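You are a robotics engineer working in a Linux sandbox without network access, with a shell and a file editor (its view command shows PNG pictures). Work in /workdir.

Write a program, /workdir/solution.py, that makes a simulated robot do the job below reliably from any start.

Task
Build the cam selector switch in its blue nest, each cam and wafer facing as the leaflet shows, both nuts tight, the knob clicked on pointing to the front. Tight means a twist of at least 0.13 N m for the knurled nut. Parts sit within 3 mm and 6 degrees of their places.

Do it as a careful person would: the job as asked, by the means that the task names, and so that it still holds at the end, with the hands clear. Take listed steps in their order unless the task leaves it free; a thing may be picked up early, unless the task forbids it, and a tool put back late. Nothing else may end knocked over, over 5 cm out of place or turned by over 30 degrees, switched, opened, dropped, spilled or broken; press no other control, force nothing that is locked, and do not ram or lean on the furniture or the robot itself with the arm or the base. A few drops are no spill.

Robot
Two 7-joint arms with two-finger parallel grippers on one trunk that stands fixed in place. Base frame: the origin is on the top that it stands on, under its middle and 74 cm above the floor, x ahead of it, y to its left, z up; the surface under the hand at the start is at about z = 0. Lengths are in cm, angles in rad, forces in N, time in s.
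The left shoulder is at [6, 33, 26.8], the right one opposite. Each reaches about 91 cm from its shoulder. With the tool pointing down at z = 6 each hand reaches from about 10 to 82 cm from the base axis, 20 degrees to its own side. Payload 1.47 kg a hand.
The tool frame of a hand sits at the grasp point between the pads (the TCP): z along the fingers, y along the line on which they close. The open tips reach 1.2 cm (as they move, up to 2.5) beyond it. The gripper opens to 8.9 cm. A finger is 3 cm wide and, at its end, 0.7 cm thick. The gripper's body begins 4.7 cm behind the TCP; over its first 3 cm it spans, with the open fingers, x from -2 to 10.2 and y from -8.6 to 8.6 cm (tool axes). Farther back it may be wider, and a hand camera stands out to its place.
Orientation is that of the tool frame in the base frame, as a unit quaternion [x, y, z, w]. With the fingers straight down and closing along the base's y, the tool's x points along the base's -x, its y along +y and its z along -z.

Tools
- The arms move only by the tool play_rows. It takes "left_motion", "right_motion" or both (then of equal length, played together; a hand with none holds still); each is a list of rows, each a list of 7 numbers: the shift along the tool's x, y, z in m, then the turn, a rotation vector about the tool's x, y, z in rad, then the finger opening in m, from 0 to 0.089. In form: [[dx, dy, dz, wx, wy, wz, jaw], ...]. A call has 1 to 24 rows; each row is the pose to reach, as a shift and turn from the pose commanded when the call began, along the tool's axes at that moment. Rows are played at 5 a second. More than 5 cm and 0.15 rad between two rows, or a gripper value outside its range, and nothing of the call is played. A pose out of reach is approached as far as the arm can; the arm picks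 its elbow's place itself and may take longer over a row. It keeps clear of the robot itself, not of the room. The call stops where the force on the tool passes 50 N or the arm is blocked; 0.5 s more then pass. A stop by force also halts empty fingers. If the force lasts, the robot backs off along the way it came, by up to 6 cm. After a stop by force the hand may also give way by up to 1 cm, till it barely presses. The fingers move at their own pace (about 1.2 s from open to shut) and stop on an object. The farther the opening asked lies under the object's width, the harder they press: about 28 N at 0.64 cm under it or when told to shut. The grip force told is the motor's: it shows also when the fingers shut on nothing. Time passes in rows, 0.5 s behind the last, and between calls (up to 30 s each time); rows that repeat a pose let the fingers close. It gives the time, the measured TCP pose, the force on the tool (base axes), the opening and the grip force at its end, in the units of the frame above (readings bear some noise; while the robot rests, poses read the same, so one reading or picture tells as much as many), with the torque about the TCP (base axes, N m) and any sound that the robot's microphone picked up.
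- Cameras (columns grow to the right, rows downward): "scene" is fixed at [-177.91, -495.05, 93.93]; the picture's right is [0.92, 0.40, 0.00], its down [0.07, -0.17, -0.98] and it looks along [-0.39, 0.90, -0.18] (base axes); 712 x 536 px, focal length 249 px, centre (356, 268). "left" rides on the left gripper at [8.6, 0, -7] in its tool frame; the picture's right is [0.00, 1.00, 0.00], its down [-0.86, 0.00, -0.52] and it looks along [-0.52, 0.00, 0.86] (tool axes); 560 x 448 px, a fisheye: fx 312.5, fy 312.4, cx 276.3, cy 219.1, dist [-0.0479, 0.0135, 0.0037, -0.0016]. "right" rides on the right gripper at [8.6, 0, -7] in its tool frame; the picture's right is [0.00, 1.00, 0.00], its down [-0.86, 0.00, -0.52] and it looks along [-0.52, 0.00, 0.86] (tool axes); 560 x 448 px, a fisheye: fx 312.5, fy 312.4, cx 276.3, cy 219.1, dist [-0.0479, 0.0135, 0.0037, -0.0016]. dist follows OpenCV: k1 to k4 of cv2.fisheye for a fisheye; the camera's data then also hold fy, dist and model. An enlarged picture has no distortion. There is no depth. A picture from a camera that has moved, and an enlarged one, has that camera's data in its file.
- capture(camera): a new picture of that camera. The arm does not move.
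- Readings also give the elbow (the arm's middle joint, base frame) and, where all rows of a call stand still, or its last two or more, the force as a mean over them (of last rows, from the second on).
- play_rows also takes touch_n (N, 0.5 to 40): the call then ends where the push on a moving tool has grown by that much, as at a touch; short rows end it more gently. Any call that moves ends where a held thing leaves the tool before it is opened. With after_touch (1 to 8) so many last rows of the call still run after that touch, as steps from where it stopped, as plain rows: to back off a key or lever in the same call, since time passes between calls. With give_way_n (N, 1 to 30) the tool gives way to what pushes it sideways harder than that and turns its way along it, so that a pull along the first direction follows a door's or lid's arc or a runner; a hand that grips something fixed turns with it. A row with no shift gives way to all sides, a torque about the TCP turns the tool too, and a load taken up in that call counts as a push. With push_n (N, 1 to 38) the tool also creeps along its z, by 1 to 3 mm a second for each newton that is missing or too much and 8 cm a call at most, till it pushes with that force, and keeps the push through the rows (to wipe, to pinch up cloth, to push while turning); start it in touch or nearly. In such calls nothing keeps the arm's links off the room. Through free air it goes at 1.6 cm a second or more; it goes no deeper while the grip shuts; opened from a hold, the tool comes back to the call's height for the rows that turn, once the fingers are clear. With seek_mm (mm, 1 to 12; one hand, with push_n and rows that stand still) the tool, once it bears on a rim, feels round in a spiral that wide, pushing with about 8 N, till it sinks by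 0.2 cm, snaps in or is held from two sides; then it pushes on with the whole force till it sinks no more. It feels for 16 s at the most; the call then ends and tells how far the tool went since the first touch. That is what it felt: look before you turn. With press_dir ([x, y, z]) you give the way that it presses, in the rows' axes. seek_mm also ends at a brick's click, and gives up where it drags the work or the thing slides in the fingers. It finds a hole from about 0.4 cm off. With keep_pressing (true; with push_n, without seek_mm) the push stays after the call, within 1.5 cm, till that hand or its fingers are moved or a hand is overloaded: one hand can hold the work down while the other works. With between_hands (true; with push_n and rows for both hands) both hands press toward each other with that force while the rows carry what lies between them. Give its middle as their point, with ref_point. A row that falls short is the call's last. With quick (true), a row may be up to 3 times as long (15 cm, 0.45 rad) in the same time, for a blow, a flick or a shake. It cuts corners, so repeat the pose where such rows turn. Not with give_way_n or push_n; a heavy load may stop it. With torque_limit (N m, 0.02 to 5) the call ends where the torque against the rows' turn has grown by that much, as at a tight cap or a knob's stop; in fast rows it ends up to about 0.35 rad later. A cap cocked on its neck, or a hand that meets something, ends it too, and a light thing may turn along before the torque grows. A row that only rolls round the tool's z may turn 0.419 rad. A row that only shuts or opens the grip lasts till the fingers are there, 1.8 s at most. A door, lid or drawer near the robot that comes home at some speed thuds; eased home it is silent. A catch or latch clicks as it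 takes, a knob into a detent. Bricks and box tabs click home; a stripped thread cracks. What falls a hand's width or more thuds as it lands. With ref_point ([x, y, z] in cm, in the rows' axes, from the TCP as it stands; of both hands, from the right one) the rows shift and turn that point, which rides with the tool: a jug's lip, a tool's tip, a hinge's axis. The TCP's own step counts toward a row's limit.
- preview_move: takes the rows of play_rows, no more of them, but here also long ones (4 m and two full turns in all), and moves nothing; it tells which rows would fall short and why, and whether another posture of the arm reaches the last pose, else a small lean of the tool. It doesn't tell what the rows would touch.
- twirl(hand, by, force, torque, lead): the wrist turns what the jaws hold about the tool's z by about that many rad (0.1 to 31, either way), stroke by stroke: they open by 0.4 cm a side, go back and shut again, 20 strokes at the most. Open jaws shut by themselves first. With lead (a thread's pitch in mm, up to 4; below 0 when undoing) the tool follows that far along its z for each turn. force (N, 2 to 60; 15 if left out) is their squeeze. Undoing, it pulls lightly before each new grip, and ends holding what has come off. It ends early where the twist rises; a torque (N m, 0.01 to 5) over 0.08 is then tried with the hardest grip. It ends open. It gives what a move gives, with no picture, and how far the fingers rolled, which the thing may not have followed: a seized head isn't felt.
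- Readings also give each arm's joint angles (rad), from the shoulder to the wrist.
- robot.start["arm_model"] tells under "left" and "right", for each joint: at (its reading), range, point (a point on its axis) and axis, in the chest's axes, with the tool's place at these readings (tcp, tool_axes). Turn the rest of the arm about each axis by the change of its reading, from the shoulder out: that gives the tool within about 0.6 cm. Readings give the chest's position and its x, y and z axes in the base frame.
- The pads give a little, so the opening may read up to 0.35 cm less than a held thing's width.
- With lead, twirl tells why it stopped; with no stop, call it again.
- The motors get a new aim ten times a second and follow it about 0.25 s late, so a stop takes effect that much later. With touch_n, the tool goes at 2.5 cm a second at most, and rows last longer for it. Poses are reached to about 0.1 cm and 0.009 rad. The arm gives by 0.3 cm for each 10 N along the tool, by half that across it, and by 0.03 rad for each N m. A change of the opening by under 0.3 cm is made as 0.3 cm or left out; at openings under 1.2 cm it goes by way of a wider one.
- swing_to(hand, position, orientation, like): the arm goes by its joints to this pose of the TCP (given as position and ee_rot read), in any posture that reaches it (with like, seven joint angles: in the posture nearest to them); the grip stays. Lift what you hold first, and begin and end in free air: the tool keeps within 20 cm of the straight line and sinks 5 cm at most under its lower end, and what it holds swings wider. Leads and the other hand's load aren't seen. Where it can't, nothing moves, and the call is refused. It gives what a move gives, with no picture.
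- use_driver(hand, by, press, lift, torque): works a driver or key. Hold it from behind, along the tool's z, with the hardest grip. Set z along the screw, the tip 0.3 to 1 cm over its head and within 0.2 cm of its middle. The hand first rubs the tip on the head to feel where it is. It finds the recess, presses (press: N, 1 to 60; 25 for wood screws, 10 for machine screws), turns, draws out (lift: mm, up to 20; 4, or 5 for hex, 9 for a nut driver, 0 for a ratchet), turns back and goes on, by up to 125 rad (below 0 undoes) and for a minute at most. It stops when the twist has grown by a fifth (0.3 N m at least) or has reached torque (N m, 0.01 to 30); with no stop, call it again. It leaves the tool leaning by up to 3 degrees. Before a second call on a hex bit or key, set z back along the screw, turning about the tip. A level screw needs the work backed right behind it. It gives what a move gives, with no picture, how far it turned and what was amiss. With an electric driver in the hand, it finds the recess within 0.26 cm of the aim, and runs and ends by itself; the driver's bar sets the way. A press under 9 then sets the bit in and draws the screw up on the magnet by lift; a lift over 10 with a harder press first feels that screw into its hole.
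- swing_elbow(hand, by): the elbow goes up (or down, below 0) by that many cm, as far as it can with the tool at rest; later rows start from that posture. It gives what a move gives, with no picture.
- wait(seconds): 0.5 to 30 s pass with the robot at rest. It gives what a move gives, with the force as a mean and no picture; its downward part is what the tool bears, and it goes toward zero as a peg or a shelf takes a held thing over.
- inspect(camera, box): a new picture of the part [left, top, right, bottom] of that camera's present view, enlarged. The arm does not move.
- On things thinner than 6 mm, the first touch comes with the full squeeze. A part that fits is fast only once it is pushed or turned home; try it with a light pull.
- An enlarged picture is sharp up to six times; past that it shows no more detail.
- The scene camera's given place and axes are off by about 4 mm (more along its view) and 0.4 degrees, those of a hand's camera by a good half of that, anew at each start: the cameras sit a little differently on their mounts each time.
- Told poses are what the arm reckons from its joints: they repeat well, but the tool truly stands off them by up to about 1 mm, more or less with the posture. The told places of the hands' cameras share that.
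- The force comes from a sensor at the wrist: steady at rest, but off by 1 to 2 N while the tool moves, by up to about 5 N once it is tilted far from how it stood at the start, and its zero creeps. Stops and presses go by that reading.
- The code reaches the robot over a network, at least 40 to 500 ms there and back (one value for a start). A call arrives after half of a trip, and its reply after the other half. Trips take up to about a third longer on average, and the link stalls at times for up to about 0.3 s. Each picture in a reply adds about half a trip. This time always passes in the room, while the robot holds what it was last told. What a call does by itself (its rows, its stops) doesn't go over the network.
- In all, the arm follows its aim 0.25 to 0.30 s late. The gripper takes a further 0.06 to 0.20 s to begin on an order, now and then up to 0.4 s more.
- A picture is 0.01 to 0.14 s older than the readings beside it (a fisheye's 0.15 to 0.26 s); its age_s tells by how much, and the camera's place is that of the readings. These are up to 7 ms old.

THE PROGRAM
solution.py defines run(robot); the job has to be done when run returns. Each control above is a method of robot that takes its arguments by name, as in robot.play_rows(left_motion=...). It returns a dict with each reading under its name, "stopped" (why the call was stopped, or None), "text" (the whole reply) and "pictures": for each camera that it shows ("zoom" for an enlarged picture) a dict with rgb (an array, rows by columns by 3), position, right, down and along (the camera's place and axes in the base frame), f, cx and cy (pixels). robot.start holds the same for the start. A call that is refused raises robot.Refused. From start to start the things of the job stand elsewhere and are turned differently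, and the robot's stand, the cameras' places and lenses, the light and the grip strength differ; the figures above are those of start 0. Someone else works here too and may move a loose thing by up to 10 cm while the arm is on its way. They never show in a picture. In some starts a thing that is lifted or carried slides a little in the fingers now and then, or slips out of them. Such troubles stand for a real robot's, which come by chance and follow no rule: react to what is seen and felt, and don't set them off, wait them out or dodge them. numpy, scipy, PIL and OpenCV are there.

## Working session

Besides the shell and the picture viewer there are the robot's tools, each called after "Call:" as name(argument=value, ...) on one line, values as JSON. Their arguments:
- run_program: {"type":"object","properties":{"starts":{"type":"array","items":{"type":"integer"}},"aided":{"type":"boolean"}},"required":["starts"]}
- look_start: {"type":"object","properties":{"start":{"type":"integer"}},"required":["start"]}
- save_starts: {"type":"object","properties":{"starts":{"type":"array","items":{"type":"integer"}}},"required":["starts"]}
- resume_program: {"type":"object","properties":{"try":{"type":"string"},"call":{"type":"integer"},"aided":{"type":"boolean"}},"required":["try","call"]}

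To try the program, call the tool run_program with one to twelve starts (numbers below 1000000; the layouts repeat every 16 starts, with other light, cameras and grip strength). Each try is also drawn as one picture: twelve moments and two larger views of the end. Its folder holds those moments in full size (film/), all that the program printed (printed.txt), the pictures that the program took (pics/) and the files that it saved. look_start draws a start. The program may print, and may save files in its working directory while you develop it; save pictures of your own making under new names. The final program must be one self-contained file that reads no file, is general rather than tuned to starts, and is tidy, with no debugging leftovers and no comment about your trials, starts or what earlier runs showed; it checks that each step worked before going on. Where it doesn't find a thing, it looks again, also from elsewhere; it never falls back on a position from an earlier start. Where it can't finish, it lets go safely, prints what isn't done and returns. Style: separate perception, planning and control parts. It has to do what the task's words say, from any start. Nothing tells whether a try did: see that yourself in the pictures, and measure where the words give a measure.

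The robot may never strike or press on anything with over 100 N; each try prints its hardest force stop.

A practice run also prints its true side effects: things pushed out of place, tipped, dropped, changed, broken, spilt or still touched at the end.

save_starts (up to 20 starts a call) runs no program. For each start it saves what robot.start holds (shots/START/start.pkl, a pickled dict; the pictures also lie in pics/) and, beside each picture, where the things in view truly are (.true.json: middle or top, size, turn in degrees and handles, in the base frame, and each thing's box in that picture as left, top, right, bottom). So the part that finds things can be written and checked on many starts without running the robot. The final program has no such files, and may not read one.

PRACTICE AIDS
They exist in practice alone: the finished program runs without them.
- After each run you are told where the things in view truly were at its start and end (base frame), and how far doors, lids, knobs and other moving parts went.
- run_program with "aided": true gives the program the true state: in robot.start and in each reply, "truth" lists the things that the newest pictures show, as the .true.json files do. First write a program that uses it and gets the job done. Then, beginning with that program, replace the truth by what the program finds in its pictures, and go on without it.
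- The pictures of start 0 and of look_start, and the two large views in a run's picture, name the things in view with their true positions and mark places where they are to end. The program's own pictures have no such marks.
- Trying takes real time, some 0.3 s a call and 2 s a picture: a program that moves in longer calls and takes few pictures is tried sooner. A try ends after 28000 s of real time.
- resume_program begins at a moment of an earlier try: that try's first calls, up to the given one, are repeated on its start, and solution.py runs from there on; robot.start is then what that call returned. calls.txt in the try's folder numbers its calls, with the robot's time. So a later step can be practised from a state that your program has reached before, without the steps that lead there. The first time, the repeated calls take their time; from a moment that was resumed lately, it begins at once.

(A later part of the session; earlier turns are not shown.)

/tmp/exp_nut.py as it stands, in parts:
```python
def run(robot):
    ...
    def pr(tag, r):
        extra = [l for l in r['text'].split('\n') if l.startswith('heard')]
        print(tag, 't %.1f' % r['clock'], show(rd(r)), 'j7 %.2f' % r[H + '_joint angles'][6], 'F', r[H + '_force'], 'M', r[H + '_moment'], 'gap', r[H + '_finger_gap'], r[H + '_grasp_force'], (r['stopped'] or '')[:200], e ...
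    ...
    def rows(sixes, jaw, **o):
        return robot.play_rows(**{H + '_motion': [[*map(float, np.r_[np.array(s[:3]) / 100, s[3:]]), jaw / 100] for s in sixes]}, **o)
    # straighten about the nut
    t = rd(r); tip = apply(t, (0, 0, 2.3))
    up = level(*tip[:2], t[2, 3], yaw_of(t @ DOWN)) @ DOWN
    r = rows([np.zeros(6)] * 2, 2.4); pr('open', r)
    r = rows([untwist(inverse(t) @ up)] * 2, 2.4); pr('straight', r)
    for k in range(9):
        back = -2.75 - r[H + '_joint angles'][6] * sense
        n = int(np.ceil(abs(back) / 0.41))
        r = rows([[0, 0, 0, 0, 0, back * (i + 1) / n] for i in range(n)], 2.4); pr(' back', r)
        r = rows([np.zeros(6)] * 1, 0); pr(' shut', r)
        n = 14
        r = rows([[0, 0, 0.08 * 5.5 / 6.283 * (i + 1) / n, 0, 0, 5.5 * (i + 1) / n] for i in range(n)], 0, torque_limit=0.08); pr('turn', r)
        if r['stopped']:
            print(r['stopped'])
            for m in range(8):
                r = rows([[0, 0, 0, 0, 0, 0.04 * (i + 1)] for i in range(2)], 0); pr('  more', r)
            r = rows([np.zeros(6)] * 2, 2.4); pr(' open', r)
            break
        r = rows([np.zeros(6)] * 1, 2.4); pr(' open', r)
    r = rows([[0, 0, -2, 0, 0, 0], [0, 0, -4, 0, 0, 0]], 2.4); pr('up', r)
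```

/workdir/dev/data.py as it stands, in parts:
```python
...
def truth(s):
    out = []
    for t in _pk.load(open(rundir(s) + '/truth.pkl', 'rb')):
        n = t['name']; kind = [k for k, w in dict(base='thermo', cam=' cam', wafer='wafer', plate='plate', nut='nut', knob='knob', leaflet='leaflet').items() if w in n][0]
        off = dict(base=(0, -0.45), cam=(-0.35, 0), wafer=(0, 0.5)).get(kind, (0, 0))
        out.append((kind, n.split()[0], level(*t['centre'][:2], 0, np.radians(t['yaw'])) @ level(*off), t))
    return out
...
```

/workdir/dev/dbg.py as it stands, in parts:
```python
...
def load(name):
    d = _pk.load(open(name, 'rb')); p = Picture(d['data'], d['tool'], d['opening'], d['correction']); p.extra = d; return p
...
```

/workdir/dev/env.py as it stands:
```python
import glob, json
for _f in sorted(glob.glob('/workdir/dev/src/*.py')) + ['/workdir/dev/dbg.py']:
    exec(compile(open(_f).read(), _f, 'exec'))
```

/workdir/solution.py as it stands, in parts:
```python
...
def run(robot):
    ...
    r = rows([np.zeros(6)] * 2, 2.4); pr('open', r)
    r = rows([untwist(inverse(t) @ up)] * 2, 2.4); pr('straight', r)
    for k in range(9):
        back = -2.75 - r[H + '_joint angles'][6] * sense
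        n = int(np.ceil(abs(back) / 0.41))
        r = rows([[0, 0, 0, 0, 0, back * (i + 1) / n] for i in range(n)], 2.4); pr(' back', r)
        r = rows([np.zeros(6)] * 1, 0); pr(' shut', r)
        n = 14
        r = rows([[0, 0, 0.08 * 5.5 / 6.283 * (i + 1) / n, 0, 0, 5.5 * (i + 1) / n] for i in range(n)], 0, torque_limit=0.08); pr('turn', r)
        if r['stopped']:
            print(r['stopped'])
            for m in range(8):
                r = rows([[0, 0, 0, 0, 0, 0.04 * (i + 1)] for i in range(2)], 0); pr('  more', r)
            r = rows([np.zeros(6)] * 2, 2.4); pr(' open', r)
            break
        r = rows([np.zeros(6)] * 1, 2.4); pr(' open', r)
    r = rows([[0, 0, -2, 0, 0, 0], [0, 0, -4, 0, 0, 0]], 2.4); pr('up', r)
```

Call:
resume_program(try="015_start0", call=314)

```text
start 0: the program ran to its end; ended at 613 s after 39 calls; force stops 0; side effects: none; picture: runs/017_start0/film.png
truly, at the start (base frame, cm): oven thermostat middle [14.8, -2.4, 5.1], turned -31.0 degrees; red switch cam middle [31.9, -17.7, 0.5], turned 26.0 degrees; contact wafer middle [15.1, 20.1, 0.5], turned -85.0 degrees; yellow switch cam middle [35.0, -32.6, 0.5], turned -46.0 degrees; contact wafer middle [41.6, 20.5, 0.5], turned -60.0 degrees; blue switch cam middle [19.3, -32.1, 0.5], turned -85.0 degrees; contact wafer middle [25.4, 42.2, 0.5], turned -139.0 degrees; green switch cam middle [30.4, -26.4, 0.5], turned -168.0 degrees; contact wafer middle [44.8, 40.4, 0.5], turned -109.0 degrees; selector front plate middle [29.9, 13.3, 0.7], turned 180.0 degrees; knurled nut middle [21.5, -13.0, 0.6], turned -128.0 degrees; knurled nut middle [44.2, -19.5, 0.6], turned -96.0 degrees; selector knob middle [25.1, -43.4, 1.0], turned 48.0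 degrees; selector switch leaflet middle [60.2, -8.8, 13.3], turned -90.0 degrees
truly, at the end (base frame, cm): oven thermostat middle [30.7, -3.0, 6.3], turned -92.0 degrees; red switch cam middle [30.2, -3.0, 4.6], turned 177.0 degrees; contact wafer middle [30.0, -3.0, 5.7], turned -92.0 degrees; yellow switch cam middle [30.5, -2.7, 5.7], turned 87.0 degrees; contact wafer middle [30.0, -3.0, 4.6], turned -92.0 degrees; blue switch cam middle [30.9, -3.0, 6.7], turned -3.0 degrees; contact wafer middle [30.0, -3.0, 6.8], turned -92.0 degrees; green switch cam middle [30.5, -3.3, 7.8], turned -92.0 degrees; contact wafer middle [30.0, -3.0, 7.9], turned -92.0 degrees; selector front plate middle [30.5, -3.0, 9.2], turned -92.0 degrees; knurled nut middle [30.6, 0.3, 9.3], turned -142.0 degrees; knurled nut middle [44.2, -19.5, 0.6], turned -96.0 degrees; selector knob middle [25.1, -43.4, 1.0], turned 48.0 degrees; selector switch leaflet middle [60.2, -8.8, 13.3], turned -90.0 degrees
, -0.2] M [-0.02, 0.06, -0.02] gap 2.4 0.1  []
 back t 586.4 [30.590 0.390 11.780 | yaw -74.47 tilt -0.09 0.07] j7 2.75 F [0.1, 0.5, -0.3] M [-0.05, 0.04, -0.02] gap 2.4 0.0  []
 shut t 587.8 [30.580 0.380 11.780 | yaw -74.63 tilt -0.09 0.07] j7 2.75 F [0.0, 0.3, -0.2] M [-0.04, 0.05, -0.02] gap 1.96 28.3  []
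turn t 592.5 [30.570 0.350 11.710 | yaw -29.66 tilt 0.03 0.11] j7 -2.75 F [0.1, 0.8, 0.0] M [-0.04, 0.06, -0.04] gap 1.96 28.0  []
 open t 593.5 [30.580 0.340 11.710 | yaw -29.55 tilt 0.03 0.11] j7 -2.75 F [0.3, 0.4, 0.0] M [-0.03, 0.06, -0.02] gap 2.36 0.1  []
 back t 596.9 [30.570 0.340 11.760 | yaw -74.47 tilt -0.16 -0.02] j7 2.75 F [0.4, 0.5, -0.2] M [-0.04, 0.08, -0.02] gap 2.4 0.1  []
 shut t 598.3 [30.560 0.330 11.760 | yaw -74.73 tilt -0.16 -0.02] j7 2.75 F [0.4, 0.6, -0.2] M [-0.05, 0.09, -0.02] gap 1.96 27.5  []
turn t 602.6 [30.550 0.280 11.710 | yaw 38.07 tilt -0.15 0.07] j7 -1.56 F [-0.8, -0.5, 0.5] M [0.05, 0.05, -0.07] gap 1.96 28.0 stopped in row 12 (left hand): the torque grew by the amount asked; the commanded pose is now the measured one []
stopped in row 12 (left hand): the torque grew by the amount asked; the commanded pose is now the measured one
  more t 603.6 [30.620 0.300 11.690 | yaw 33.61 tilt -0.14 0.08] j7 -1.64 F [0.5, 0.3, 0.0] M [-0.03, 0.11, 0.02] gap 1.96 28.1  []
  more t 604.6 [30.620 0.310 11.690 | yaw 29.07 tilt -0.14 0.08] j7 -1.72 F [0.1, 0.5, 0.2] M [-0.07, 0.03, 0.05] gap 1.96 27.6  []
  more t 605.6 [30.620 0.310 11.690 | yaw 24.60 tilt -0.14 0.09] j7 -1.80 F [0.5, 0.5, 0.1] M [-0.06, 0.11, 0.06] gap 1.96 27.9  []
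  more t 606.7 [30.620 0.310 11.690 | yaw 20.04 tilt -0.13 0.09] j7 -1.88 F [0.3, 0.6, 0.1] M [-0.08, 0.08, 0.09] gap 1.96 27.8  []
  more t 607.7 [30.620 0.310 11.690 | yaw 15.29 tilt -0.13 0.10] j7 -1.96 F [0.3, 0.1, -0.5] M [-0.01, 0.08, 0.11] gap 1.96 27.6  []
  more t 608.7 [30.620 0.310 11.690 | yaw 11.14 tilt -0.13 0.10] j7 -2.04 F [0.4, 0.0, -0.2] M [0.01, 0.1, 0.12] gap 1.96 28.4  []
  more t 609.7 [30.620 0.320 11.690 | yaw 6.54 tilt -0.12 0.11] j7 -2.12 F [0.2, 0.4, 0.1] M [-0.03, 0.07, 0.12] gap 1.96 28.1  []
  more t 610.8 [30.630 0.320 11.690 | yaw 1.95 tilt -0.12 0.11] j7 -2.20 F [0.4, -0.1, 0.1] M [0.02, 0.09, 0.17] gap 1.96 27.7  []
 open t 612.0 [30.630 0.320 11.690 | yaw 1.38 tilt -0.12 0.11] j7 -2.21 F [0.7, 0.1, -0.1] M [0.01, 0.12, -0.02] gap 2.4 0.1  []
up t 613.0 [30.570 0.350 15.680 | yaw 1.38 tilt -0.12 0.23] j7 -2.24 F [0.5, 0.3, 0.0] M [-0.02, 0.1, -0.02] gap 2.4 0.0  []
```

```bash
cd /workdir; cut -c1-200 runs/017_start0/printed.txt; tail -42 runs/017_start0/calls.txt | tr '\n' ';'
```

```text
start t 530.0 [30.580 0.240 12.110 | yaw 90.00 tilt 0.08 -1.86] j7 -0.62 F [-0.2, 0.1, 0.6] M [-0.04, 0.01, -0.01] gap 1.96 28.1  []
sense -1.0 [-3.05433, 3.05433]
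open t 531.3 [30.580 0.240 12.110 | yaw 90.00 tilt 0.08 -1.86] j7 -0.62 F [0.4, 0.4, 0.5] M [-0.04, 0.08, -0.01] gap 2.4 0.1  []
straight t 532.3 [30.590 0.380 12.130 | yaw 90.00 tilt -0.24 -0.08] j7 -0.64 F [0.6, 0.6, 0.1] M [-0.06, 0.11, -0.01] gap 2.4 0.0  []
 back t 534.8 [30.570 0.330 12.170 | yaw -75.71 tilt -0.41 0.03] j7 2.75 F [0.6, 0.2, 0.5] M [-0.01, 0.1, -0.02] gap 2.4 0.0  []
 shut t 536.0 [30.550 0.330 12.170 | yaw -75.78 tilt -0.32 -0.04] j7 2.75 F [-1.4, -0.5, 0.1] M [0.02, 0.04, -0.02] gap 1.96 27.5  []
turn t 541.0 [30.590 0.330 12.110 | yaw -30.96 tilt 0.00 0.00] j7 -2.76 F [0.0, 0.4, 0.6] M [-0.07, 0.03, -0.03] gap 1.96 27.2  []
 open t 542.1 [30.590 0.330 12.100 | yaw -30.85 tilt 0.00 0.00] j7 -2.76 F [0.3, 0.7, 0.3] M [-0.08, 0.06, -0.02] gap 2.4 0.1  []
 back t 545.5 [30.580 0.330 12.070 | yaw -75.21 tilt -0.41 0.03] j7 2.75 F [0.6, 0.2, -0.1] M [0.0, 0.11, -0.02] gap 2.4 0.0  []
 shut t 546.7 [30.580 0.320 12.080 | yaw -75.30 tilt -0.02 0.16] j7 2.74 F [-0.8, -0.4, 0.5] M [-0.03, 0.17, 0.0] gap 1.96 28.2  []
turn t 550.5 [30.590 0.320 12.020 | yaw -30.27 tilt -0.03 -0.11] j7 -2.75 F [0.4, 0.2, 0.0] M [-0.02, 0.06, -0.02] gap 1.96 28.0  []
 open t 552.1 [30.590 0.320 12.010 | yaw -30.38 tilt -0.03 -0.11] j7 -2.75 F [0.4, 0.3, 0.0] M [-0.02, 0.07, -0.01] gap 2.4 0.1  []
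 back t 555.7 [30.580 0.340 12.000 | yaw -75.14 tilt -0.25 0.05] j7 2.74 F [0.4, 0.0, 0.3] M [0.02, 0.08, -0.01] gap 2.4 0.0  []
 shut t 556.9 [30.560 0.310 12.000 | yaw -75.21 tilt -0.25 0.05] j7 2.74 F [0.5, 0.2, 0.2] M [-0.04, 0.08, -0.01] gap 1.96 27.4  []
turn t 561.1 [30.580 0.310 11.910 | yaw -30.27 tilt -0.03 -0.11] j7 -2.75 F [0.4, 0.4, 0.2] M [-0.03, 0.06, 0.0] gap 1.96 28.2  []
 open t 562.6 [30.580 0.310 11.900 | yaw -30.38 tilt -0.03 -0.11] j7 -2.76 F [0.3, 0.2, 0.1] M [-0.01, 0.07, -0.01] gap 2.4 0.1  []
 back t 566.1 [30.600 0.320 11.920 | yaw -74.47 tilt -0.07 -0.09] j7 2.75 F [0.6, 0.0, 0.0] M [0.02, 0.1, -0.02] gap 2.4 0.1  []
 shut t 567.3 [30.580 0.310 11.920 | yaw -74.89 tilt 0.02 -0.16] j7 2.74 F [0.2, -0.2, 0.3] M [0.04, 0.07, -0.02] gap 1.96 27.8  []
turn t 571.9 [30.590 0.320 11.860 | yaw -30.16 tilt 0.11 -0.03] j7 -2.76 F [0.0, 0.7, 0.4] M [-0.1, 0.04, -0.03] gap 1.96 27.8  []
 open t 573.4 [30.590 0.320 11.850 | yaw -30.16 tilt 0.11 -0.03] j7 -2.75 F [0.3, 0.8, 0.2] M [-0.1, 0.06, -0.01] gap 2.4 0.1  []
 back t 576.8 [30.560 0.370 11.840 | yaw -74.40 tilt -0.25 0.05] j7 2.75 F [0.6, 0.5, 0.0] M [-0.03, 0.11, -0.02] gap 2.4 0.0  []
 shut t 578.1 [30.560 0.370 11.840 | yaw -74.56 tilt -0.25 0.05] j7 2.75 F [0.3, 0.2, 0.0] M [0.0, 0.09, -0.01] gap 1.96 28.2  []
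turn t 582.0 [30.560 0.370 11.770 | yaw -29.91 tilt 0.11 -0.03] j7 -2.75 F [0.3, 0.8, -0.3] M [-0.02, 0.08, 0.0] gap 1.96 27.8  []
 open t 583.0 [30.560 0.360 11.760 | yaw -29.91 tilt 0.11 -0.03] j7 -2.75 F [0.3, 0.3, -0.2] M [-0.02, 0.06, -0.02] gap 2.4 0.1  []
 back t 586.4 [30.590 0.390 11.780 | yaw -74.47 tilt -0.09 0.07] j7 2.75 F [0.1, 0.5, -0.3] M [-0.05, 0.04, -0.02] gap 2.4 0.0  []
 shut t 587.8 [30.580 0.380 11.780 | yaw -74.63 tilt -0.09 0.07] j7 2.75 F [0.0, 0.3, -0.2] M [-0.04, 0.05, -0.02] gap 1.96 28.3  []
turn t 592.5 [30.570 0.350 11.710 | yaw -29.66 tilt 0.03 0.11] j7 -2.75 F [0.1, 0.8, 0.0] M [-0.04, 0.06, -0.04] gap 1.96 28.0  []
 open t 593.5 [30.580 0.340 11.710 | yaw -29.55 tilt 0.03 0.11] j7 -2.75 F [0.3, 0.4, 0.0] M [-0.03, 0.06, -0.02] gap 2.36 0.1  []
 back t 596.9 [30.570 0.340 11.760 | yaw -74.47 tilt -0.16 -0.02] j7 2.75 F [0.4, 0.5, -0.2] M [-0.04, 0.08, -0.02] gap 2.4 0.1  []
 shut t 598.3 [30.560 0.330 11.760 | yaw -74.73 tilt -0.16 -0.02] j7 2.75 F [0.4, 0.6, -0.2] M [-0.05, 0.09, -0.02] gap 1.96 27.5  []
turn t 602.6 [30.550 0.280 11.710 | yaw 38.07 tilt -0.15 0.07] j7 -1.56 F [-0.8, -0.5, 0.5] M [0.05, 0.05, -0.07] gap 1.96 28.0 stopped in row 12 (left hand): the torque grew by the amount asked; the 
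stopped in row 12 (left hand): the torque grew by the amount asked; the commanded pose is now the measured one
  more t 603.6 [30.620 0.300 11.690 | yaw 33.61 tilt -0.14 0.08] j7 -1.64 F [0.5, 0.3, 0.0] M [-0.03, 0.11, 0.02] gap 1.96 28.1  []
  more t 604.6 [30.620 0.310 11.690 | yaw 29.07 tilt -0.14 0.08] j7 -1.72 F [0.1, 0.5, 0.2] M [-0.07, 0.03, 0.05] gap 1.96 27.6  []
  more t 605.6 [30.620 0.310 11.690 | yaw 24.60 tilt -0.14 0.09] j7 -1.80 F [0.5, 0.5, 0.1] M [-0.06, 0.11, 0.06] gap 1.96 27.9  []
  more t 606.7 [30.620 0.310 11.690 | yaw 20.04 tilt -0.13 0.09] j7 -1.88 F [0.3, 0.6, 0.1] M [-0.08, 0.08, 0.09] gap 1.96 27.8  []
  more t 607.7 [30.620 0.310 11.690 | yaw 15.29 tilt -0.13 0.10] j7 -1.96 F [0.3, 0.1, -0.5] M [-0.01, 0.08, 0.11] gap 1.96 27.6  []
  more t 608.7 [30.620 0.310 11.690 | yaw 11.14 tilt -0.13 0.10] j7 -2.04 F [0.4, 0.0, -0.2] M [0.01, 0.1, 0.12] gap 1.96 28.4  []
  more t 609.7 [30.620 0.320 11.690 | yaw 6.54 tilt -0.12 0.11] j7 -2.12 F [0.2, 0.4, 0.1] M [-0.03, 0.07, 0.12] gap 1.96 28.1  []
  more t 610.8 [30.630 0.320 11.690 | yaw 1.95 tilt -0.12 0.11] j7 -2.20 F [0.4, -0.1, 0.1] M [0.02, 0.09, 0.17] gap 1.96 27.7  []
 open t 612.0 [30.630 0.320 11.690 | yaw 1.38 tilt -0.12 0.11] j7 -2.21 F [0.7, 0.1, -0.1] M [0.01, 0.12, -0.02] gap 2.4 0.1  []
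up t 613.0 [30.570 0.350 15.680 | yaw 1.38 tilt -0.12 0.23] j7 -2.24 F [0.5, 0.3, 0.0] M [-0.02, 0.1, -0.02] gap 2.4 0.0  []
312 526.6 s play_rows;313 529.9 s play_rows;314 530.0 s inspect;315 531.3 s play_rows;316 532.3 s play_rows;317 534.8 s play_rows;318 536.0 s play_rows;319 541.0 s play_rows;320 542.1 s play_rows;321 545.5 s play_rows;322 546.7 s play_rows;323 550.5 s play_rows;324 552.1 s play_rows;325 555.7 s play_rows;326 556.9 s play_rows;327 561.1 s play_rows;328 562.6 s play_rows;329 566.1 s play_rows;330 567.3 s play_rows;331 571.9 s play_rows;332 573.4 s play_rows;333 576.8 s play_rows;334 578.1 s play_rows;335 582.0 s play_rows;336 583.0 s play_rows;337 586.4 s play_rows;338 587.8 s play_rows;339 592.5 s play_rows;340 593.5 s play_rows;341 596.9 s play_rows;342 598.3 s play_rows;343 602.6 s play_rows;344 603.6 s play_rows;345 604.6 s play_rows;346 605.6 s play_rows;347 606.7 s play_rows;348 607.7 s play_rows;349 608.7 s play_rows;350 609.7 s play_rows;351 610.8 s play_rows;352 612.0 s play_rows;353 613.0 s play_rows;
```

```bash
cd /workdir; python3 - <<'EOF'
s = open('/tmp/exp_nut.py').read()
s = s.replace("""            for m in range(8):
                r = rows([[0, 0, 0, 0, 0, 0.04 * (i + 1)] for i in range(2)], 0); pr('  more', r)
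""", """            for rep in range(2):
                r = rows([np.zeros(6)] * 1, 2.4); pr(' open', r)
                back = -1.5 - r[H + '_joint angles'][6] * sense
                n = int(np.ceil(abs(back) / 0.41))
                r = rows([[0, 0, 0, 0, 0, back * (i + 1) / n] for i in range(n)], 2.4); pr(' back', r)
                r = rows([np.zeros(6)] * 1, 0); pr(' shut', r)
                for m in range(12):
                    r = rows([[0, 0, 0, 0, 0, 0.05 * (i + 1)] for i in range(3)], 0); print('  more', r[H + '_moment'][2], r[H + '_force'], [l for l in r['text'].split('\\n') if l.startswith('heard')], r['stopped'])
""")
s = s.replace("pr(' back', r)\n        r = rows([np.zeros(6)] * 1, 0); pr(' shut', r)\n        n = 14", "\n        r = rows([np.zeros(6)] * 1, 0)\n        n = 14").replace("2.4); pr(' open', r)\n    r = rows([[0, 0, -2", "2.4)\n    r = rows([[0, 0, -2")
open('/tmp/exp_nut2.py', 'w').write(s)
EOF
cat dev/src/00_head.py dev/dbg.py /tmp/exp_nut2.py > solution.py; python3 -m py_compile solution.py
```

```text
(no output)
```

Call:
resume_program(try="015_start0", call=314)

```text
start 0: the program ran to its end; ended at 643 s after 61 calls; force stops 0; side effects: none; picture: runs/018_start0/film.png
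truly, at the start (base frame, cm): oven thermostat middle [14.8, -2.4, 5.1], turned -31.0 degrees; red switch cam middle [31.9, -17.7, 0.5], turned 26.0 degrees; contact wafer middle [15.1, 20.1, 0.5], turned -85.0 degrees; yellow switch cam middle [35.0, -32.6, 0.5], turned -46.0 degrees; contact wafer middle [41.6, 20.5, 0.5], turned -60.0 degrees; blue switch cam middle [19.3, -32.1, 0.5], turned -85.0 degrees; contact wafer middle [25.4, 42.2, 0.5], turned -139.0 degrees; green switch cam middle [30.4, -26.4, 0.5], turned -168.0 degrees; contact wafer middle [44.8, 40.4, 0.5], turned -109.0 degrees; selector front plate middle [29.9, 13.3, 0.7], turned 180.0 degrees; knurled nut middle [21.5, -13.0, 0.6], turned -128.0 degrees; knurled nut middle [44.2, -19.5, 0.6], turned -96.0 degrees; selector knob middle [25.1, -43.4, 1.0], turned 48.0 degrees; selector switch leaflet middle [60.2, -8.8, 13.3], turned -90.0 degrees
truly, at the end (base frame, cm): oven thermostat middle [30.7, -3.0, 6.3], turned -92.0 degrees; contact wafer middle [30.0, -3.0, 5.7], turned -92.0 degrees; contact wafer middle [30.0, -3.0, 4.6], turned -92.0 degrees; contact wafer middle [30.0, -3.0, 6.8], turned -92.0 degrees; contact wafer middle [30.0, -3.0, 7.9], turned -92.0 degrees; selector front plate middle [30.5, -3.0, 9.2], turned -92.0 degrees; knurled nut middle [30.6, 0.3, 9.3], turned -150.0 degrees; knurled nut middle [44.2, -19.5, 0.6], turned -96.0 degrees; selector knob middle [25.1, -43.4, 1.0], turned 48.0 degrees; selector switch leaflet middle [60.2, -8.8, 13.3], turned -90.0 degrees
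760 | yaw -29.55 tilt -0.22 0.06] j7 -2.74 F [0.7, 0.7, -0.3] M [-0.06, 0.13, 0.0] gap 1.96 28.0  []
turn t 593.2 [30.590 0.310 11.710 | yaw -29.80 tilt 0.00 0.00] j7 -2.75 F [0.8, 0.5, 0.0] M [-0.02, 0.11, -0.04] gap 1.96 27.8  []
turn t 602.6 [30.530 0.250 11.700 | yaw 35.64 tilt 0.11 0.04] j7 -1.61 F [-1.1, -0.6, 0.3] M [0.01, 0.05, -0.08] gap 1.96 27.9 stopped in row 12 (left hand): the torque grew by the amount asked; the commanded pose is now the measured one []
stopped in row 12 (left hand): the torque grew by the amount asked; the commanded pose is now the measured one
 open t 603.6 [30.570 0.290 11.690 | yaw 35.75 tilt 0.11 0.04] j7 -1.61 F [0.1, 0.4, 0.1] M [-0.03, 0.04, -0.02] gap 2.36 0.0  []
 back t 605.8 [30.560 0.290 11.670 | yaw -145.92 tilt 0.00 0.00] j7 1.50 F [0.3, 0.5, 0.2] M [-0.04, 0.07, -0.02] gap 2.4 0.0  []
 shut t 607.2 [30.560 0.290 11.670 | yaw -146.03 tilt 0.00 0.00] j7 1.50 F [0.4, 0.4, 0.2] M [-0.05, 0.06, -0.01] gap 1.96 28.0  []
  more 0.06 [0.7, 0.5, 0.2] [] None
  more 0.1 [2.6, 1.4, 0.0] [] None
  more 0.15 [3.1, 1.2, 0.1] [] None
  more 0.2 [2.7, 1.1, -0.1] [] None
  more 0.17 [0.5, 0.5, -0.2] [] None
  more 0.07 [0.5, 0.4, 0.3] [] None
  more 0.13 [0.2, 0.7, 0.1] [] None
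  more 0.11 [0.5, 0.4, 0.2] [] None
  more 0.15 [0.0, 2.8, 0.6] [] None
  more 0.17 [0.7, 0.6, 0.2] [] None
  more 0.1 [0.4, 0.7, -0.3] [] None
  more 0.1 [2.2, 1.5, 0.2] [] None
 open t 623.2 [30.590 0.280 11.680 | yaw 110.78 tilt -0.13 -0.19] j7 -0.29 F [0.6, 0.5, 0.1] M [-0.05, 0.11, -0.03] gap 2.36 0.0  []
 back t 624.9 [30.530 0.300 11.720 | yaw -146.39 tilt 0.00 0.00] j7 1.50 F [0.6, 0.2, -0.3] M [-0.01, 0.11, -0.03] gap 2.36 0.1  []
 shut t 626.1 [30.560 0.270 11.720 | yaw -146.54 tilt 0.00 0.00] j7 1.49 F [0.9, 0.0, 0.1] M [-0.01, 0.11, -0.03] gap 2.01 27.9  []
  more 0.07 [0.4, 0.4, 0.0] [] None
  more 0.13 [0.4, 0.4, 0.0] [] None
  more 0.15 [0.5, 0.3, -0.1] [] None
  more 0.15 [2.5, 0.6, 0.0] [] None
  more 0.2 [0.4, 0.5, 0.1] [] None
  more 0.1 [0.2, 0.3, 0.0] [] None
  more 0.13 [0.4, 0.1, 0.1] [] None
  more 0.12 [0.1, 0.3, 0.0] [] None
  more 0.08 [0.6, 0.5, -0.1] [] None
  more 0.23 [0.5, 0.2, -0.2] [] None
  more 0.14 [0.7, 0.7, -0.1] [] None
  more 0.09 [1.1, 0.9, 0.0] [] None
 open t 642.1 [30.590 0.300 11.690 | yaw 110.20 tilt -0.13 -0.19] j7 -0.30 F [0.6, 0.4, 0.1] M [-0.03, 0.13, -0.02] gap 2.4 0.1  []
up t 643.1 [30.540 0.310 15.700 | yaw 110.20 tilt -0.16 -0.03] j7 -0.34 F [0.7, 0.5, -0.3] M [-0.05, 0.14, -0.02] gap 2.4 0.0  []
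```

```bash
cd /workdir; cut -c1-170 runs/018_start0/printed.txt | tail -38
```

```text
turn t 560.1 [30.550 0.360 11.930 | yaw -30.60 tilt 0.00 0.00] j7 -2.76 F [0.3, 0.4, 0.1] M [0.0, 0.04, -0.03] gap 1.96 28.3  []
turn t 570.6 [30.540 0.360 11.820 | yaw -30.27 tilt -0.08 0.14] j7 -2.76 F [0.3, 0.7, 0.0] M [-0.08, 0.09, 0.01] gap 1.96 28.4  []
turn t 581.5 [30.540 0.330 11.760 | yaw -29.55 tilt -0.22 0.06] j7 -2.74 F [0.7, 0.7, -0.3] M [-0.06, 0.13, 0.0] gap 1.96 28.0  []
turn t 593.2 [30.590 0.310 11.710 | yaw -29.80 tilt 0.00 0.00] j7 -2.75 F [0.8, 0.5, 0.0] M [-0.02, 0.11, -0.04] gap 1.96 27.8  []
turn t 602.6 [30.530 0.250 11.700 | yaw 35.64 tilt 0.11 0.04] j7 -1.61 F [-1.1, -0.6, 0.3] M [0.01, 0.05, -0.08] gap 1.96 27.9 stopped in row 12 (left hand): the torque g
stopped in row 12 (left hand): the torque grew by the amount asked; the commanded pose is now the measured one
 open t 603.6 [30.570 0.290 11.690 | yaw 35.75 tilt 0.11 0.04] j7 -1.61 F [0.1, 0.4, 0.1] M [-0.03, 0.04, -0.02] gap 2.36 0.0  []
 back t 605.8 [30.560 0.290 11.670 | yaw -145.92 tilt 0.00 0.00] j7 1.50 F [0.3, 0.5, 0.2] M [-0.04, 0.07, -0.02] gap 2.4 0.0  []
 shut t 607.2 [30.560 0.290 11.670 | yaw -146.03 tilt 0.00 0.00] j7 1.50 F [0.4, 0.4, 0.2] M [-0.05, 0.06, -0.01] gap 1.96 28.0  []
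  more 0.06 [0.7, 0.5, 0.2] [] None
  more 0.1 [2.6, 1.4, 0.0] [] None
  more 0.15 [3.1, 1.2, 0.1] [] None
  more 0.2 [2.7, 1.1, -0.1] [] None
  more 0.17 [0.5, 0.5, -0.2] [] None
  more 0.07 [0.5, 0.4, 0.3] [] None
  more 0.13 [0.2, 0.7, 0.1] [] None
  more 0.11 [0.5, 0.4, 0.2] [] None
  more 0.15 [0.0, 2.8, 0.6] [] None
  more 0.17 [0.7, 0.6, 0.2] [] None
  more 0.1 [0.4, 0.7, -0.3] [] None
  more 0.1 [2.2, 1.5, 0.2] [] None
 open t 623.2 [30.590 0.280 11.680 | yaw 110.78 tilt -0.13 -0.19] j7 -0.29 F [0.6, 0.5, 0.1] M [-0.05, 0.11, -0.03] gap 2.36 0.0  []
 back t 624.9 [30.530 0.300 11.720 | yaw -146.39 tilt 0.00 0.00] j7 1.50 F [0.6, 0.2, -0.3] M [-0.01, 0.11, -0.03] gap 2.36 0.1  []
 shut t 626.1 [30.560 0.270 11.720 | yaw -146.54 tilt 0.00 0.00] j7 1.49 F [0.9, 0.0, 0.1] M [-0.01, 0.11, -0.03] gap 2.01 27.9  []
  more 0.07 [0.4, 0.4, 0.0] [] None
  more 0.13 [0.4, 0.4, 0.0] [] None
  more 0.15 [0.5, 0.3, -0.1] [] None
  more 0.15 [2.5, 0.6, 0.0] [] None
  more 0.2 [0.4, 0.5, 0.1] [] None
  more 0.1 [0.2, 0.3, 0.0] [] None
  more 0.13 [0.4, 0.1, 0.1] [] None
  more 0.12 [0.1, 0.3, 0.0] [] None
  more 0.08 [0.6, 0.5, -0.1] [] None
  more 0.23 [0.5, 0.2, -0.2] [] None
  more 0.14 [0.7, 0.7, -0.1] [] None
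  more 0.09 [1.1, 0.9, 0.0] [] None
 open t 642.1 [30.590 0.300 11.690 | yaw 110.20 tilt -0.13 -0.19] j7 -0.30 F [0.6, 0.4, 0.1] M [-0.03, 0.13, -0.02] gap 2.4 0.1  []
up t 643.1 [30.540 0.310 15.700 | yaw 110.20 tilt -0.16 -0.03] j7 -0.34 F [0.7, 0.5, -0.3] M [-0.05, 0.14, -0.02] gap 2.4 0.0  []
```

```bash
cd /workdir; python3 - <<'EOF'
s = open('/tmp/exp_nut2.py').read()
a = s.index("            for rep in range(2):"); b = s.index("            break")
s = s[:a] + """            def truth(full=False):
                c = robot.capture(camera=H)
                if full: print([t for t in c['truth'] if 'nut' in str(t)])
                return [(t.get('name', '')[:6], [v for k, v in t.items() if 'turn' in k]) for t in c['truth'] if any(w in str(t) for w in ('nut', 'thermo', 'plate'))]
            print(truth(True))
            for rep in range(2):
                r = rows([np.zeros(6)] * 1, 2.4)
                back = -1.5 - r[H + '_joint angles'][6] * sense
                n = int(np.ceil(abs(back) / 0.41))
                r = rows([[0, 0, 0, 0, 0, back * (i + 1) / n] for i in range(n)], 2.4); print('zero', r[H + '_moment'][2], truth())
                r = rows([np.zeros(6)] * 1, 0)
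                for m in range(12 - 5 * rep):
                    r = rows([[0, 0, 0, 0, 0, 0.05 * (i + 1)] for i in range(2)], 0); print('  more', r[H + '_moment'][2], truth())
            r = rows([np.zeros(6)] * 2, 2.4); print(truth())
""" + s[b:]
s = s.replace("pr('turn', r)", "")
open('/tmp/exp_nut3.py', 'w').write(s)
EOF
cat dev/src/00_head.py dev/dbg.py /tmp/exp_nut3.py > solution.py; python3 -m py_compile solution.py
```

```text
(no output)
```

Call:
resume_program(try="015_start0", call=314, aided=true)

```text
start 0: the program ran to its end; ended at 638 s after 79 calls; force stops 0; side effects: none; picture: runs/019_start0/film.png
truly, at the start (base frame, cm): oven thermostat middle [14.8, -2.4, 5.1], turned -31.0 degrees; red switch cam middle [31.9, -17.7, 0.5], turned 26.0 degrees; contact wafer middle [15.1, 20.1, 0.5], turned -85.0 degrees; yellow switch cam middle [35.0, -32.6, 0.5], turned -46.0 degrees; contact wafer middle [41.6, 20.5, 0.5], turned -60.0 degrees; blue switch cam middle [19.3, -32.1, 0.5], turned -85.0 degrees; contact wafer middle [25.4, 42.2, 0.5], turned -139.0 degrees; green switch cam middle [30.4, -26.4, 0.5], turned -168.0 degrees; contact wafer middle [44.8, 40.4, 0.5], turned -109.0 degrees; selector front plate middle [29.9, 13.3, 0.7], turned 180.0 degrees; knurled nut middle [21.5, -13.0, 0.6], turned -128.0 degrees; knurled nut middle [44.2, -19.5, 0.6], turned -96.0 degrees; selector knob middle [25.1, -43.4, 1.0], turned 48.0 degrees; selector switch leaflet middle [60.2, -8.8, 13.3], turned -90.0 degrees
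truly, at the end (base frame, cm): oven thermostat middle [30.7, -3.0, 6.3], turned -92.0 degrees; contact wafer middle [30.0, -3.0, 5.7], turned -92.0 degrees; contact wafer middle [30.0, -3.0, 4.6], turned -92.0 degrees; contact wafer middle [30.0, -2.9, 6.8], turned -92.0 degrees; contact wafer middle [30.0, -3.0, 7.9], turned -92.0 degrees; selector front plate middle [30.5, -3.0, 9.2], turned -92.0 degrees; knurled nut middle [30.6, 0.3, 9.3], turned -148.0 degrees; knurled nut middle [44.2, -19.5, 0.6], turned -96.0 degrees; selector knob middle [25.1, -43.4, 1.0], turned 48.0 degrees; selector switch leaflet middle [60.2, -8.8, 13.3], turned -90.0 degrees
3.05433]
open t 531.3 [30.570 0.250 12.130 | yaw 90.00 tilt 0.08 -1.86] j7 -0.62 F [0.1, 0.5, 0.3] M [-0.05, 0.04, -0.01] gap 2.4 0.1  []
straight t 532.3 [30.590 0.380 12.150 | yaw 90.00 tilt -0.24 -0.08] j7 -0.64 F [0.6, 0.6, 0.1] M [-0.06, 0.11, -0.01] gap 2.4 0.1  []
stopped in row 12 (left hand): the torque grew by the amount asked; the commanded pose is now the measured one
[{'name': 'knurled nut', 'centre': [30.6, 0.3, 9.3], 'size': [2.0, 2.0, 1.1], 'yaw': -113.0, 'tilt': 0, 'foot_top_z': [8.7, 9.8]}, {'name': 'knurled nut', 'centre': [44.2, -19.5, 0.6], 'size': [2.0, 2.0, 1.1], 'yaw': -96.0, 'tilt': 0, 'foot_top_z': [0.0, 1.1]}]
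[('oven t', []), ('select', []), ('knurle', []), ('knurle', [])]
zero -0.02 [('oven t', []), ('select', []), ('knurle', []), ('knurle', [])]
  more 0.05 [('oven t', []), ('select', []), ('knurle', []), ('knurle', [])]
  more 0.09 [('oven t', []), ('select', []), ('knurle', []), ('knurle', [])]
  more 0.11 [('oven t', []), ('select', []), ('knurle', []), ('knurle', [])]
  more 0.15 [('oven t', []), ('select', []), ('knurle', []), ('knurle', [])]
  more 0.16 [('oven t', []), ('select', []), ('knurle', []), ('knurle', [])]
  more 0.19 [('oven t', []), ('select', []), ('knurle', []), ('knurle', [])]
  more 0.18 [('oven t', []), ('select', []), ('knurle', []), ('knurle', [])]
  more 0.15 [('oven t', []), ('select', []), ('knurle', []), ('knurle', [])]
  more 0.06 [('oven t', []), ('select', []), ('knurle', []), ('knurle', [])]
  more 0.12 [('oven t', []), ('select', []), ('knurle', []), ('knurle', [])]
  more 0.11 [('oven t', []), ('select', []), ('knurle', []), ('knurle', [])]
  more 0.11 [('oven t', []), ('select', []), ('knurle', [])]
zero -0.02 [('oven t', []), ('select', []), ('knurle', []), ('knurle', [])]
  more 0.11 [('oven t', []), ('select', []), ('knurle', []), ('knurle', [])]
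  more 0.1 [('oven t', []), ('select', []), ('knurle', []), ('knurle', [])]
  more 0.15 [('oven t', []), ('select', []), ('knurle', []), ('knurle', [])]
  more 0.14 [('oven t', []), ('select', []), ('knurle', []), ('knurle', [])]
  more 0.12 [('oven t', []), ('select', []), ('knurle', []), ('knurle', [])]
  more 0.14 [('oven t', []), ('select', []), ('knurle', []), ('knurle', [])]
  more 0.17 [('oven t', []), ('select', []), ('knurle', []), ('knurle', [])]
[('oven t', []), ('select', []), ('knurle', []), ('knurle', [])]
up t 637.5 [30.550 0.360 15.610 | yaw 174.04 tilt -0.23 0.01] j7 0.77 F [0.0, 0.0, -0.1] M [0.04, 0.03, -0.01] gap 2.4 0.2  []
```

```bash
cd /workdir; cut -c1-700 runs/019_start0/printed.txt | tail -28
```

```text
open t 531.3 [30.570 0.250 12.130 | yaw 90.00 tilt 0.08 -1.86] j7 -0.62 F [0.1, 0.5, 0.3] M [-0.05, 0.04, -0.01] gap 2.4 0.1  []
straight t 532.3 [30.590 0.380 12.150 | yaw 90.00 tilt -0.24 -0.08] j7 -0.64 F [0.6, 0.6, 0.1] M [-0.06, 0.11, -0.01] gap 2.4 0.1  []
stopped in row 12 (left hand): the torque grew by the amount asked; the commanded pose is now the measured one
[{'name': 'knurled nut', 'centre': [30.6, 0.3, 9.3], 'size': [2.0, 2.0, 1.1], 'yaw': -113.0, 'tilt': 0, 'foot_top_z': [8.7, 9.8]}, {'name': 'knurled nut', 'centre': [44.2, -19.5, 0.6], 'size': [2.0, 2.0, 1.1], 'yaw': -96.0, 'tilt': 0, 'foot_top_z': [0.0, 1.1]}]
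[('oven t', []), ('select', []), ('knurle', []), ('knurle', [])]
zero -0.02 [('oven t', []), ('select', []), ('knurle', []), ('knurle', [])]
  more 0.05 [('oven t', []), ('select', []), ('knurle', []), ('knurle', [])]
  more 0.09 [('oven t', []), ('select', []), ('knurle', []), ('knurle', [])]
  more 0.11 [('oven t', []), ('select', []), ('knurle', []), ('knurle', [])]
  more 0.15 [('oven t', []), ('select', []), ('knurle', []), ('knurle', [])]
  more 0.16 [('oven t', []), ('select', []), ('knurle', []), ('knurle', [])]
  more 0.19 [('oven t', []), ('select', []), ('knurle', []), ('knurle', [])]
  more 0.18 [('oven t', []), ('select', []), ('knurle', []), ('knurle', [])]
  more 0.15 [('oven t', []), ('select', []), ('knurle', []), ('knurle', [])]
  more 0.06 [('oven t', []), ('select', []), ('knurle', []), ('knurle', [])]
  more 0.12 [('oven t', []), ('select', []), ('knurle', []), ('knurle', [])]
  more 0.11 [('oven t', []), ('select', []), ('knurle', []), ('knurle', [])]
  more 0.11 [('oven t', []), ('select', []), ('knurle', [])]
zero -0.02 [('oven t', []), ('select', []), ('knurle', []), ('knurle', [])]
  more 0.11 [('oven t', []), ('select', []), ('knurle', []), ('knurle', [])]
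  more 0.1 [('oven t', []), ('select', []), ('knurle', []), ('knurle', [])]
  more 0.15 [('oven t', []), ('select', []), ('knurle', []), ('knurle', [])]
  more 0.14 [('oven t', []), ('select', []), ('knurle', []), ('knurle', [])]
  more 0.12 [('oven t', []), ('select', []), ('knurle', []), ('knurle', [])]
  more 0.14 [('oven t', []), ('select', []), ('knurle', []), ('knurle', [])]
  more 0.17 [('oven t', []), ('select', []), ('knurle', []), ('knurle', [])]
[('oven t', []), ('select', []), ('knurle', []), ('knurle', [])]
up t 637.5 [30.550 0.360 15.610 | yaw 174.04 tilt -0.23 0.01] j7 0.77 F [0.0, 0.0, -0.1] M [0.04, 0.03, -0.01] gap 2.4 0.2  []
```

```bash
cd /workdir; cat dev/env.py dev/data.py; cat /tmp/t.py; python3 - <<'EOF'
import pickle, numpy as np
np.set_printoptions(precision=2, suppress=True, linewidth=160)
d = pickle.load(open('runs/013_start0/pillar.pkl','rb'))
print(type(d), len(d)); print(d[0])
for e in d[:200]:
    print(e[:5] if isinstance(e,(list,tuple)) else e)
EOF
ls runs/013_start0 | head; ls shots
```

```text
import glob, json
for _f in sorted(glob.glob('/workdir/dev/src/*.py')) + ['/workdir/dev/dbg.py']:
    exec(compile(open(_f).read(), _f, 'exec'))
exec(open('/workdir/dev/env.py').read())
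import os
def rundir(s):
    return sorted(glob.glob('/workdir/runs/0[01][019]_start%d' % s))[-1]
def survey(s):
    return [load(f[:]) for f in sorted(glob.glob(rundir(s) + '/sv_*.pkl'))]
def truth(s):
    out = []
    for t in _pk.load(open(rundir(s) + '/truth.pkl', 'rb')):
        n = t['name']; kind = [k for k, w in dict(base='thermo', cam=' cam', wafer='wafer', plate='plate', nut='nut', knob='knob', leaflet='leaflet').items() if w in n][0]
        off = dict(base=(0, -0.45), cam=(-0.35, 0), wafer=(0, 0.5)).get(kind, (0, 0))
        out.append((kind, n.split()[0], level(*t['centre'][:2], 0, np.radians(t['yaw'])) @ level(*off), t))
    return out
RUNS = sorted(glob.glob('/workdir/runs/009_*') + glob.glob('/workdir/runs/01[012]_*'))
def rundir(s):
    return [r for r in RUNS if r.endswith('start%d' % s)][-1]
STARTS = sorted(int(r.split('start')[-1]) for r in RUNS)
exec(open('/workdir/dev/data.py').read())
import time
start=_pk.load(open('/workdir/shots/0/start.pkl','rb'))
class A: pass
arms=[]
for h in ('left','right'):
    a=A(); a.hand=h; a.kinematics=Kinematics(start,h); a.joints=np.array(start[h+'_joint angles']); a.parked=False; arms.append(a)
import sys
for s in map(int,sys.argv[1:]):
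    pics=survey(s); sc=Scene([a.kinematics.shoulder for a in arms]); sc.find_furniture(pics); sc.find_parts(pics)
    for t in sc.loose:
        if tilt_of(t.pose)<0.12: t.pose=level(*t.pose[:2,3],0,yaw_of(t.pose))
    P=Planner(sc,arms); print('start',s)
    for step in STEPS:
        anchor=sc.built[0] if sc.built else sc.named('nest')[0]
        targets=[anchor.pose@step.seat@level(yaw=2*np.pi*k/step.turns) for k in range(step.turns)]
        part=sorted([t for t in sc.loose if t.name==step.name], key=lambda p: apart(p.pose,anchor.pose))[0]
        t=time.time(); plan=P.transfer(part,targets,0.25); tag=''
        if plan is None:
            plan=P.transfer(part,P.free_places(part,part.pose)); tag='RELOCATE'
        if plan:
            g=plan.grasp; lift=release_height(Room(g.width,g.release),plan.target@g.hold,sc.besides(part))
            print('  %-10s %s %s cost %.1f lean %.1f gcost %.1f yaw %.0f lift %.1f gap %.2f  %.1fs'%(step.name,tag,plan.hand,plan.cost,g.lean,g.cost,np.degrees(yaw_of(g.hold@DOWN)),*lift,time.time()-t))
        else: print('  ',step.name,'NO PLAN',[t.name for t in P.in_the_way(part)])
        sc.loose.remove(part); part.pose=targets[0]; sc.built.append(part)
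<class 'list'> 72
('left', 1.2, 0, 0, 17.5, array([[  0.36,   0.93,   0.  ,  12.34],
       [  0.93,  -0.36,   0.  , -16.69],
       [  0.  ,   0.  ,  -1.  ,   3.  ],
       [  0.  ,   0.  ,   0.  ,   1.  ]]), array([-0.22, -0.15,  1.58,  2.12,  0.18,  1.03,  2.46]))
('left', 1.2, 0, 0, 17.5)
('left', 1.2, 0, 0.8, 17.5)
('left', 1.2, 0, 1.57, 17.5)
('left', 1.2, 0, 2.4, 17.5)
('left', 1.2, 0, -0.8, 17.5)
('left', 1.2, 0, -1.57, 17.5)
('left', 1.2, 0.2, 0, 11.5)
('left', 1.2, 0.35, 0, 8.0)
('left', 1.2, 0.5, 0, 7.5)
('left', 1.2, 0.65, 0, 7.0)
('left', 1.2, 0.35, 0.5, 13.5)
('left', 1.2, 0.35, -0.5, 8.75)
('left', 1.2, 0.5, 0.5, 7.5)
('left', 1.2, 0.5, -0.5, 8.5)
('left', 1.2, 0.5, 1.0, 21.0)
('left', 1.2, 0.5, -1.0, 9.75)
('left', 1.2, -0.35, 3.14, 12.75)
('left', 1.2, -0.6, 3.14, 9.0)
('left', 0.3, 0, 0, 17.25)
('left', 0.3, 0, 0.8, 17.25)
('left', 0.3, 0, 1.57, 17.0)
('left', 0.3, 0, 2.4, 17.25)
('left', 0.3, 0, -0.8, 17.25)
('left', 0.3, 0, -1.57, 17.25)
('left', 0.3, 0.2, 0, 12.0)
('left', 0.3, 0.35, 0, 9.0)
('left', 0.3, 0.5, 0, 8.25)
('left', 0.3, 0.65, 0, 7.75)
('left', 0.3, 0.35, 0.5, 9.5)
('left', 0.3, 0.35, -0.5, 10.0)
('left', 0.3, 0.5, 0.5, 9.0)
('left', 0.3, 0.5, 1.0, 10.0)
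('left', 0.3, -0.35, 3.14, 13.5)
('left', 0.3, -0.6, 3.14, 9.75)
('right', 1.2, 0, 0, 15.75)
('right', 1.2, 0, 0.8, 15.5)
('right', 1.2, 0, 1.57, 15.5)
('right', 1.2, 0, 2.4, 15.5)
('right', 1.2, 0, 3.14, 17.0)
('right', 1.2, 0, -0.8, 15.5)
('right', 1.2, 0, -1.57, 15.5)
('right', 1.2, 0.2, 0, 11.5)
('right', 1.2, 0.35, 0, 7.75)
('right', 1.2, 0.5, 0, 7.75)
('right', 1.2, 0.65, 0, 7.0)
('right', 1.2, 0.35, 0.5, 8.25)
('right', 1.2, 0.35, -0.5, 8.75)
('right', 1.2, 0.5, 0.5, 7.5)
('right', 1.2, 0.5, -0.5, 8.5)
('right', 1.2, 0.5, 1.0, 21.0)
('right', 1.2, 0.5, -1.0, 10.0)
('right', 1.2, -0.35, 3.14, 12.5)
('right', 1.2, -0.6, 3.14, 9.25)
('right', 0.3, 0, 0, 16.25)
('right', 0.3, 0, 0.8, 19.25)
('right', 0.3, 0, 1.57, 15.0)
('right', 0.3, 0, 2.4, 13.0)
('right', 0.3, 0, 3.14, 17.75)
('right', 0.3, 0, -0.8, 12.5)
('right', 0.3, 0, -1.57, 15.0)
('right', 0.3, 0.2, 0, 11.75)
('right', 0.3, 0.35, 0, 8.75)
('right', 0.3, 0.5, 0, 8.25)
('right', 0.3, 0.65, 0, 8.0)
('right', 0.3, 0.35, 0.5, 9.5)
('right', 0.3, 0.35, -0.5, 9.75)
('right', 0.3, 0.5, 0.5, 9.0)
('right', 0.3, 0.5, -0.5, 9.5)
('right', 0.3, 0.5, 1.0, 10.0)
('right', 0.3, 0.5, -1.0, 10.25)
('right', 0.3, -0.35, 3.14, 13.5)
('right', 0.3, -0.6, 3.14, 10.0)
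calls.txt
film
film.png
log.txt
pics
pillar.pkl
printed.txt
solution.py
0
1
10
11
12
13
14
15
2
3
4
5
6
7
8
9
```

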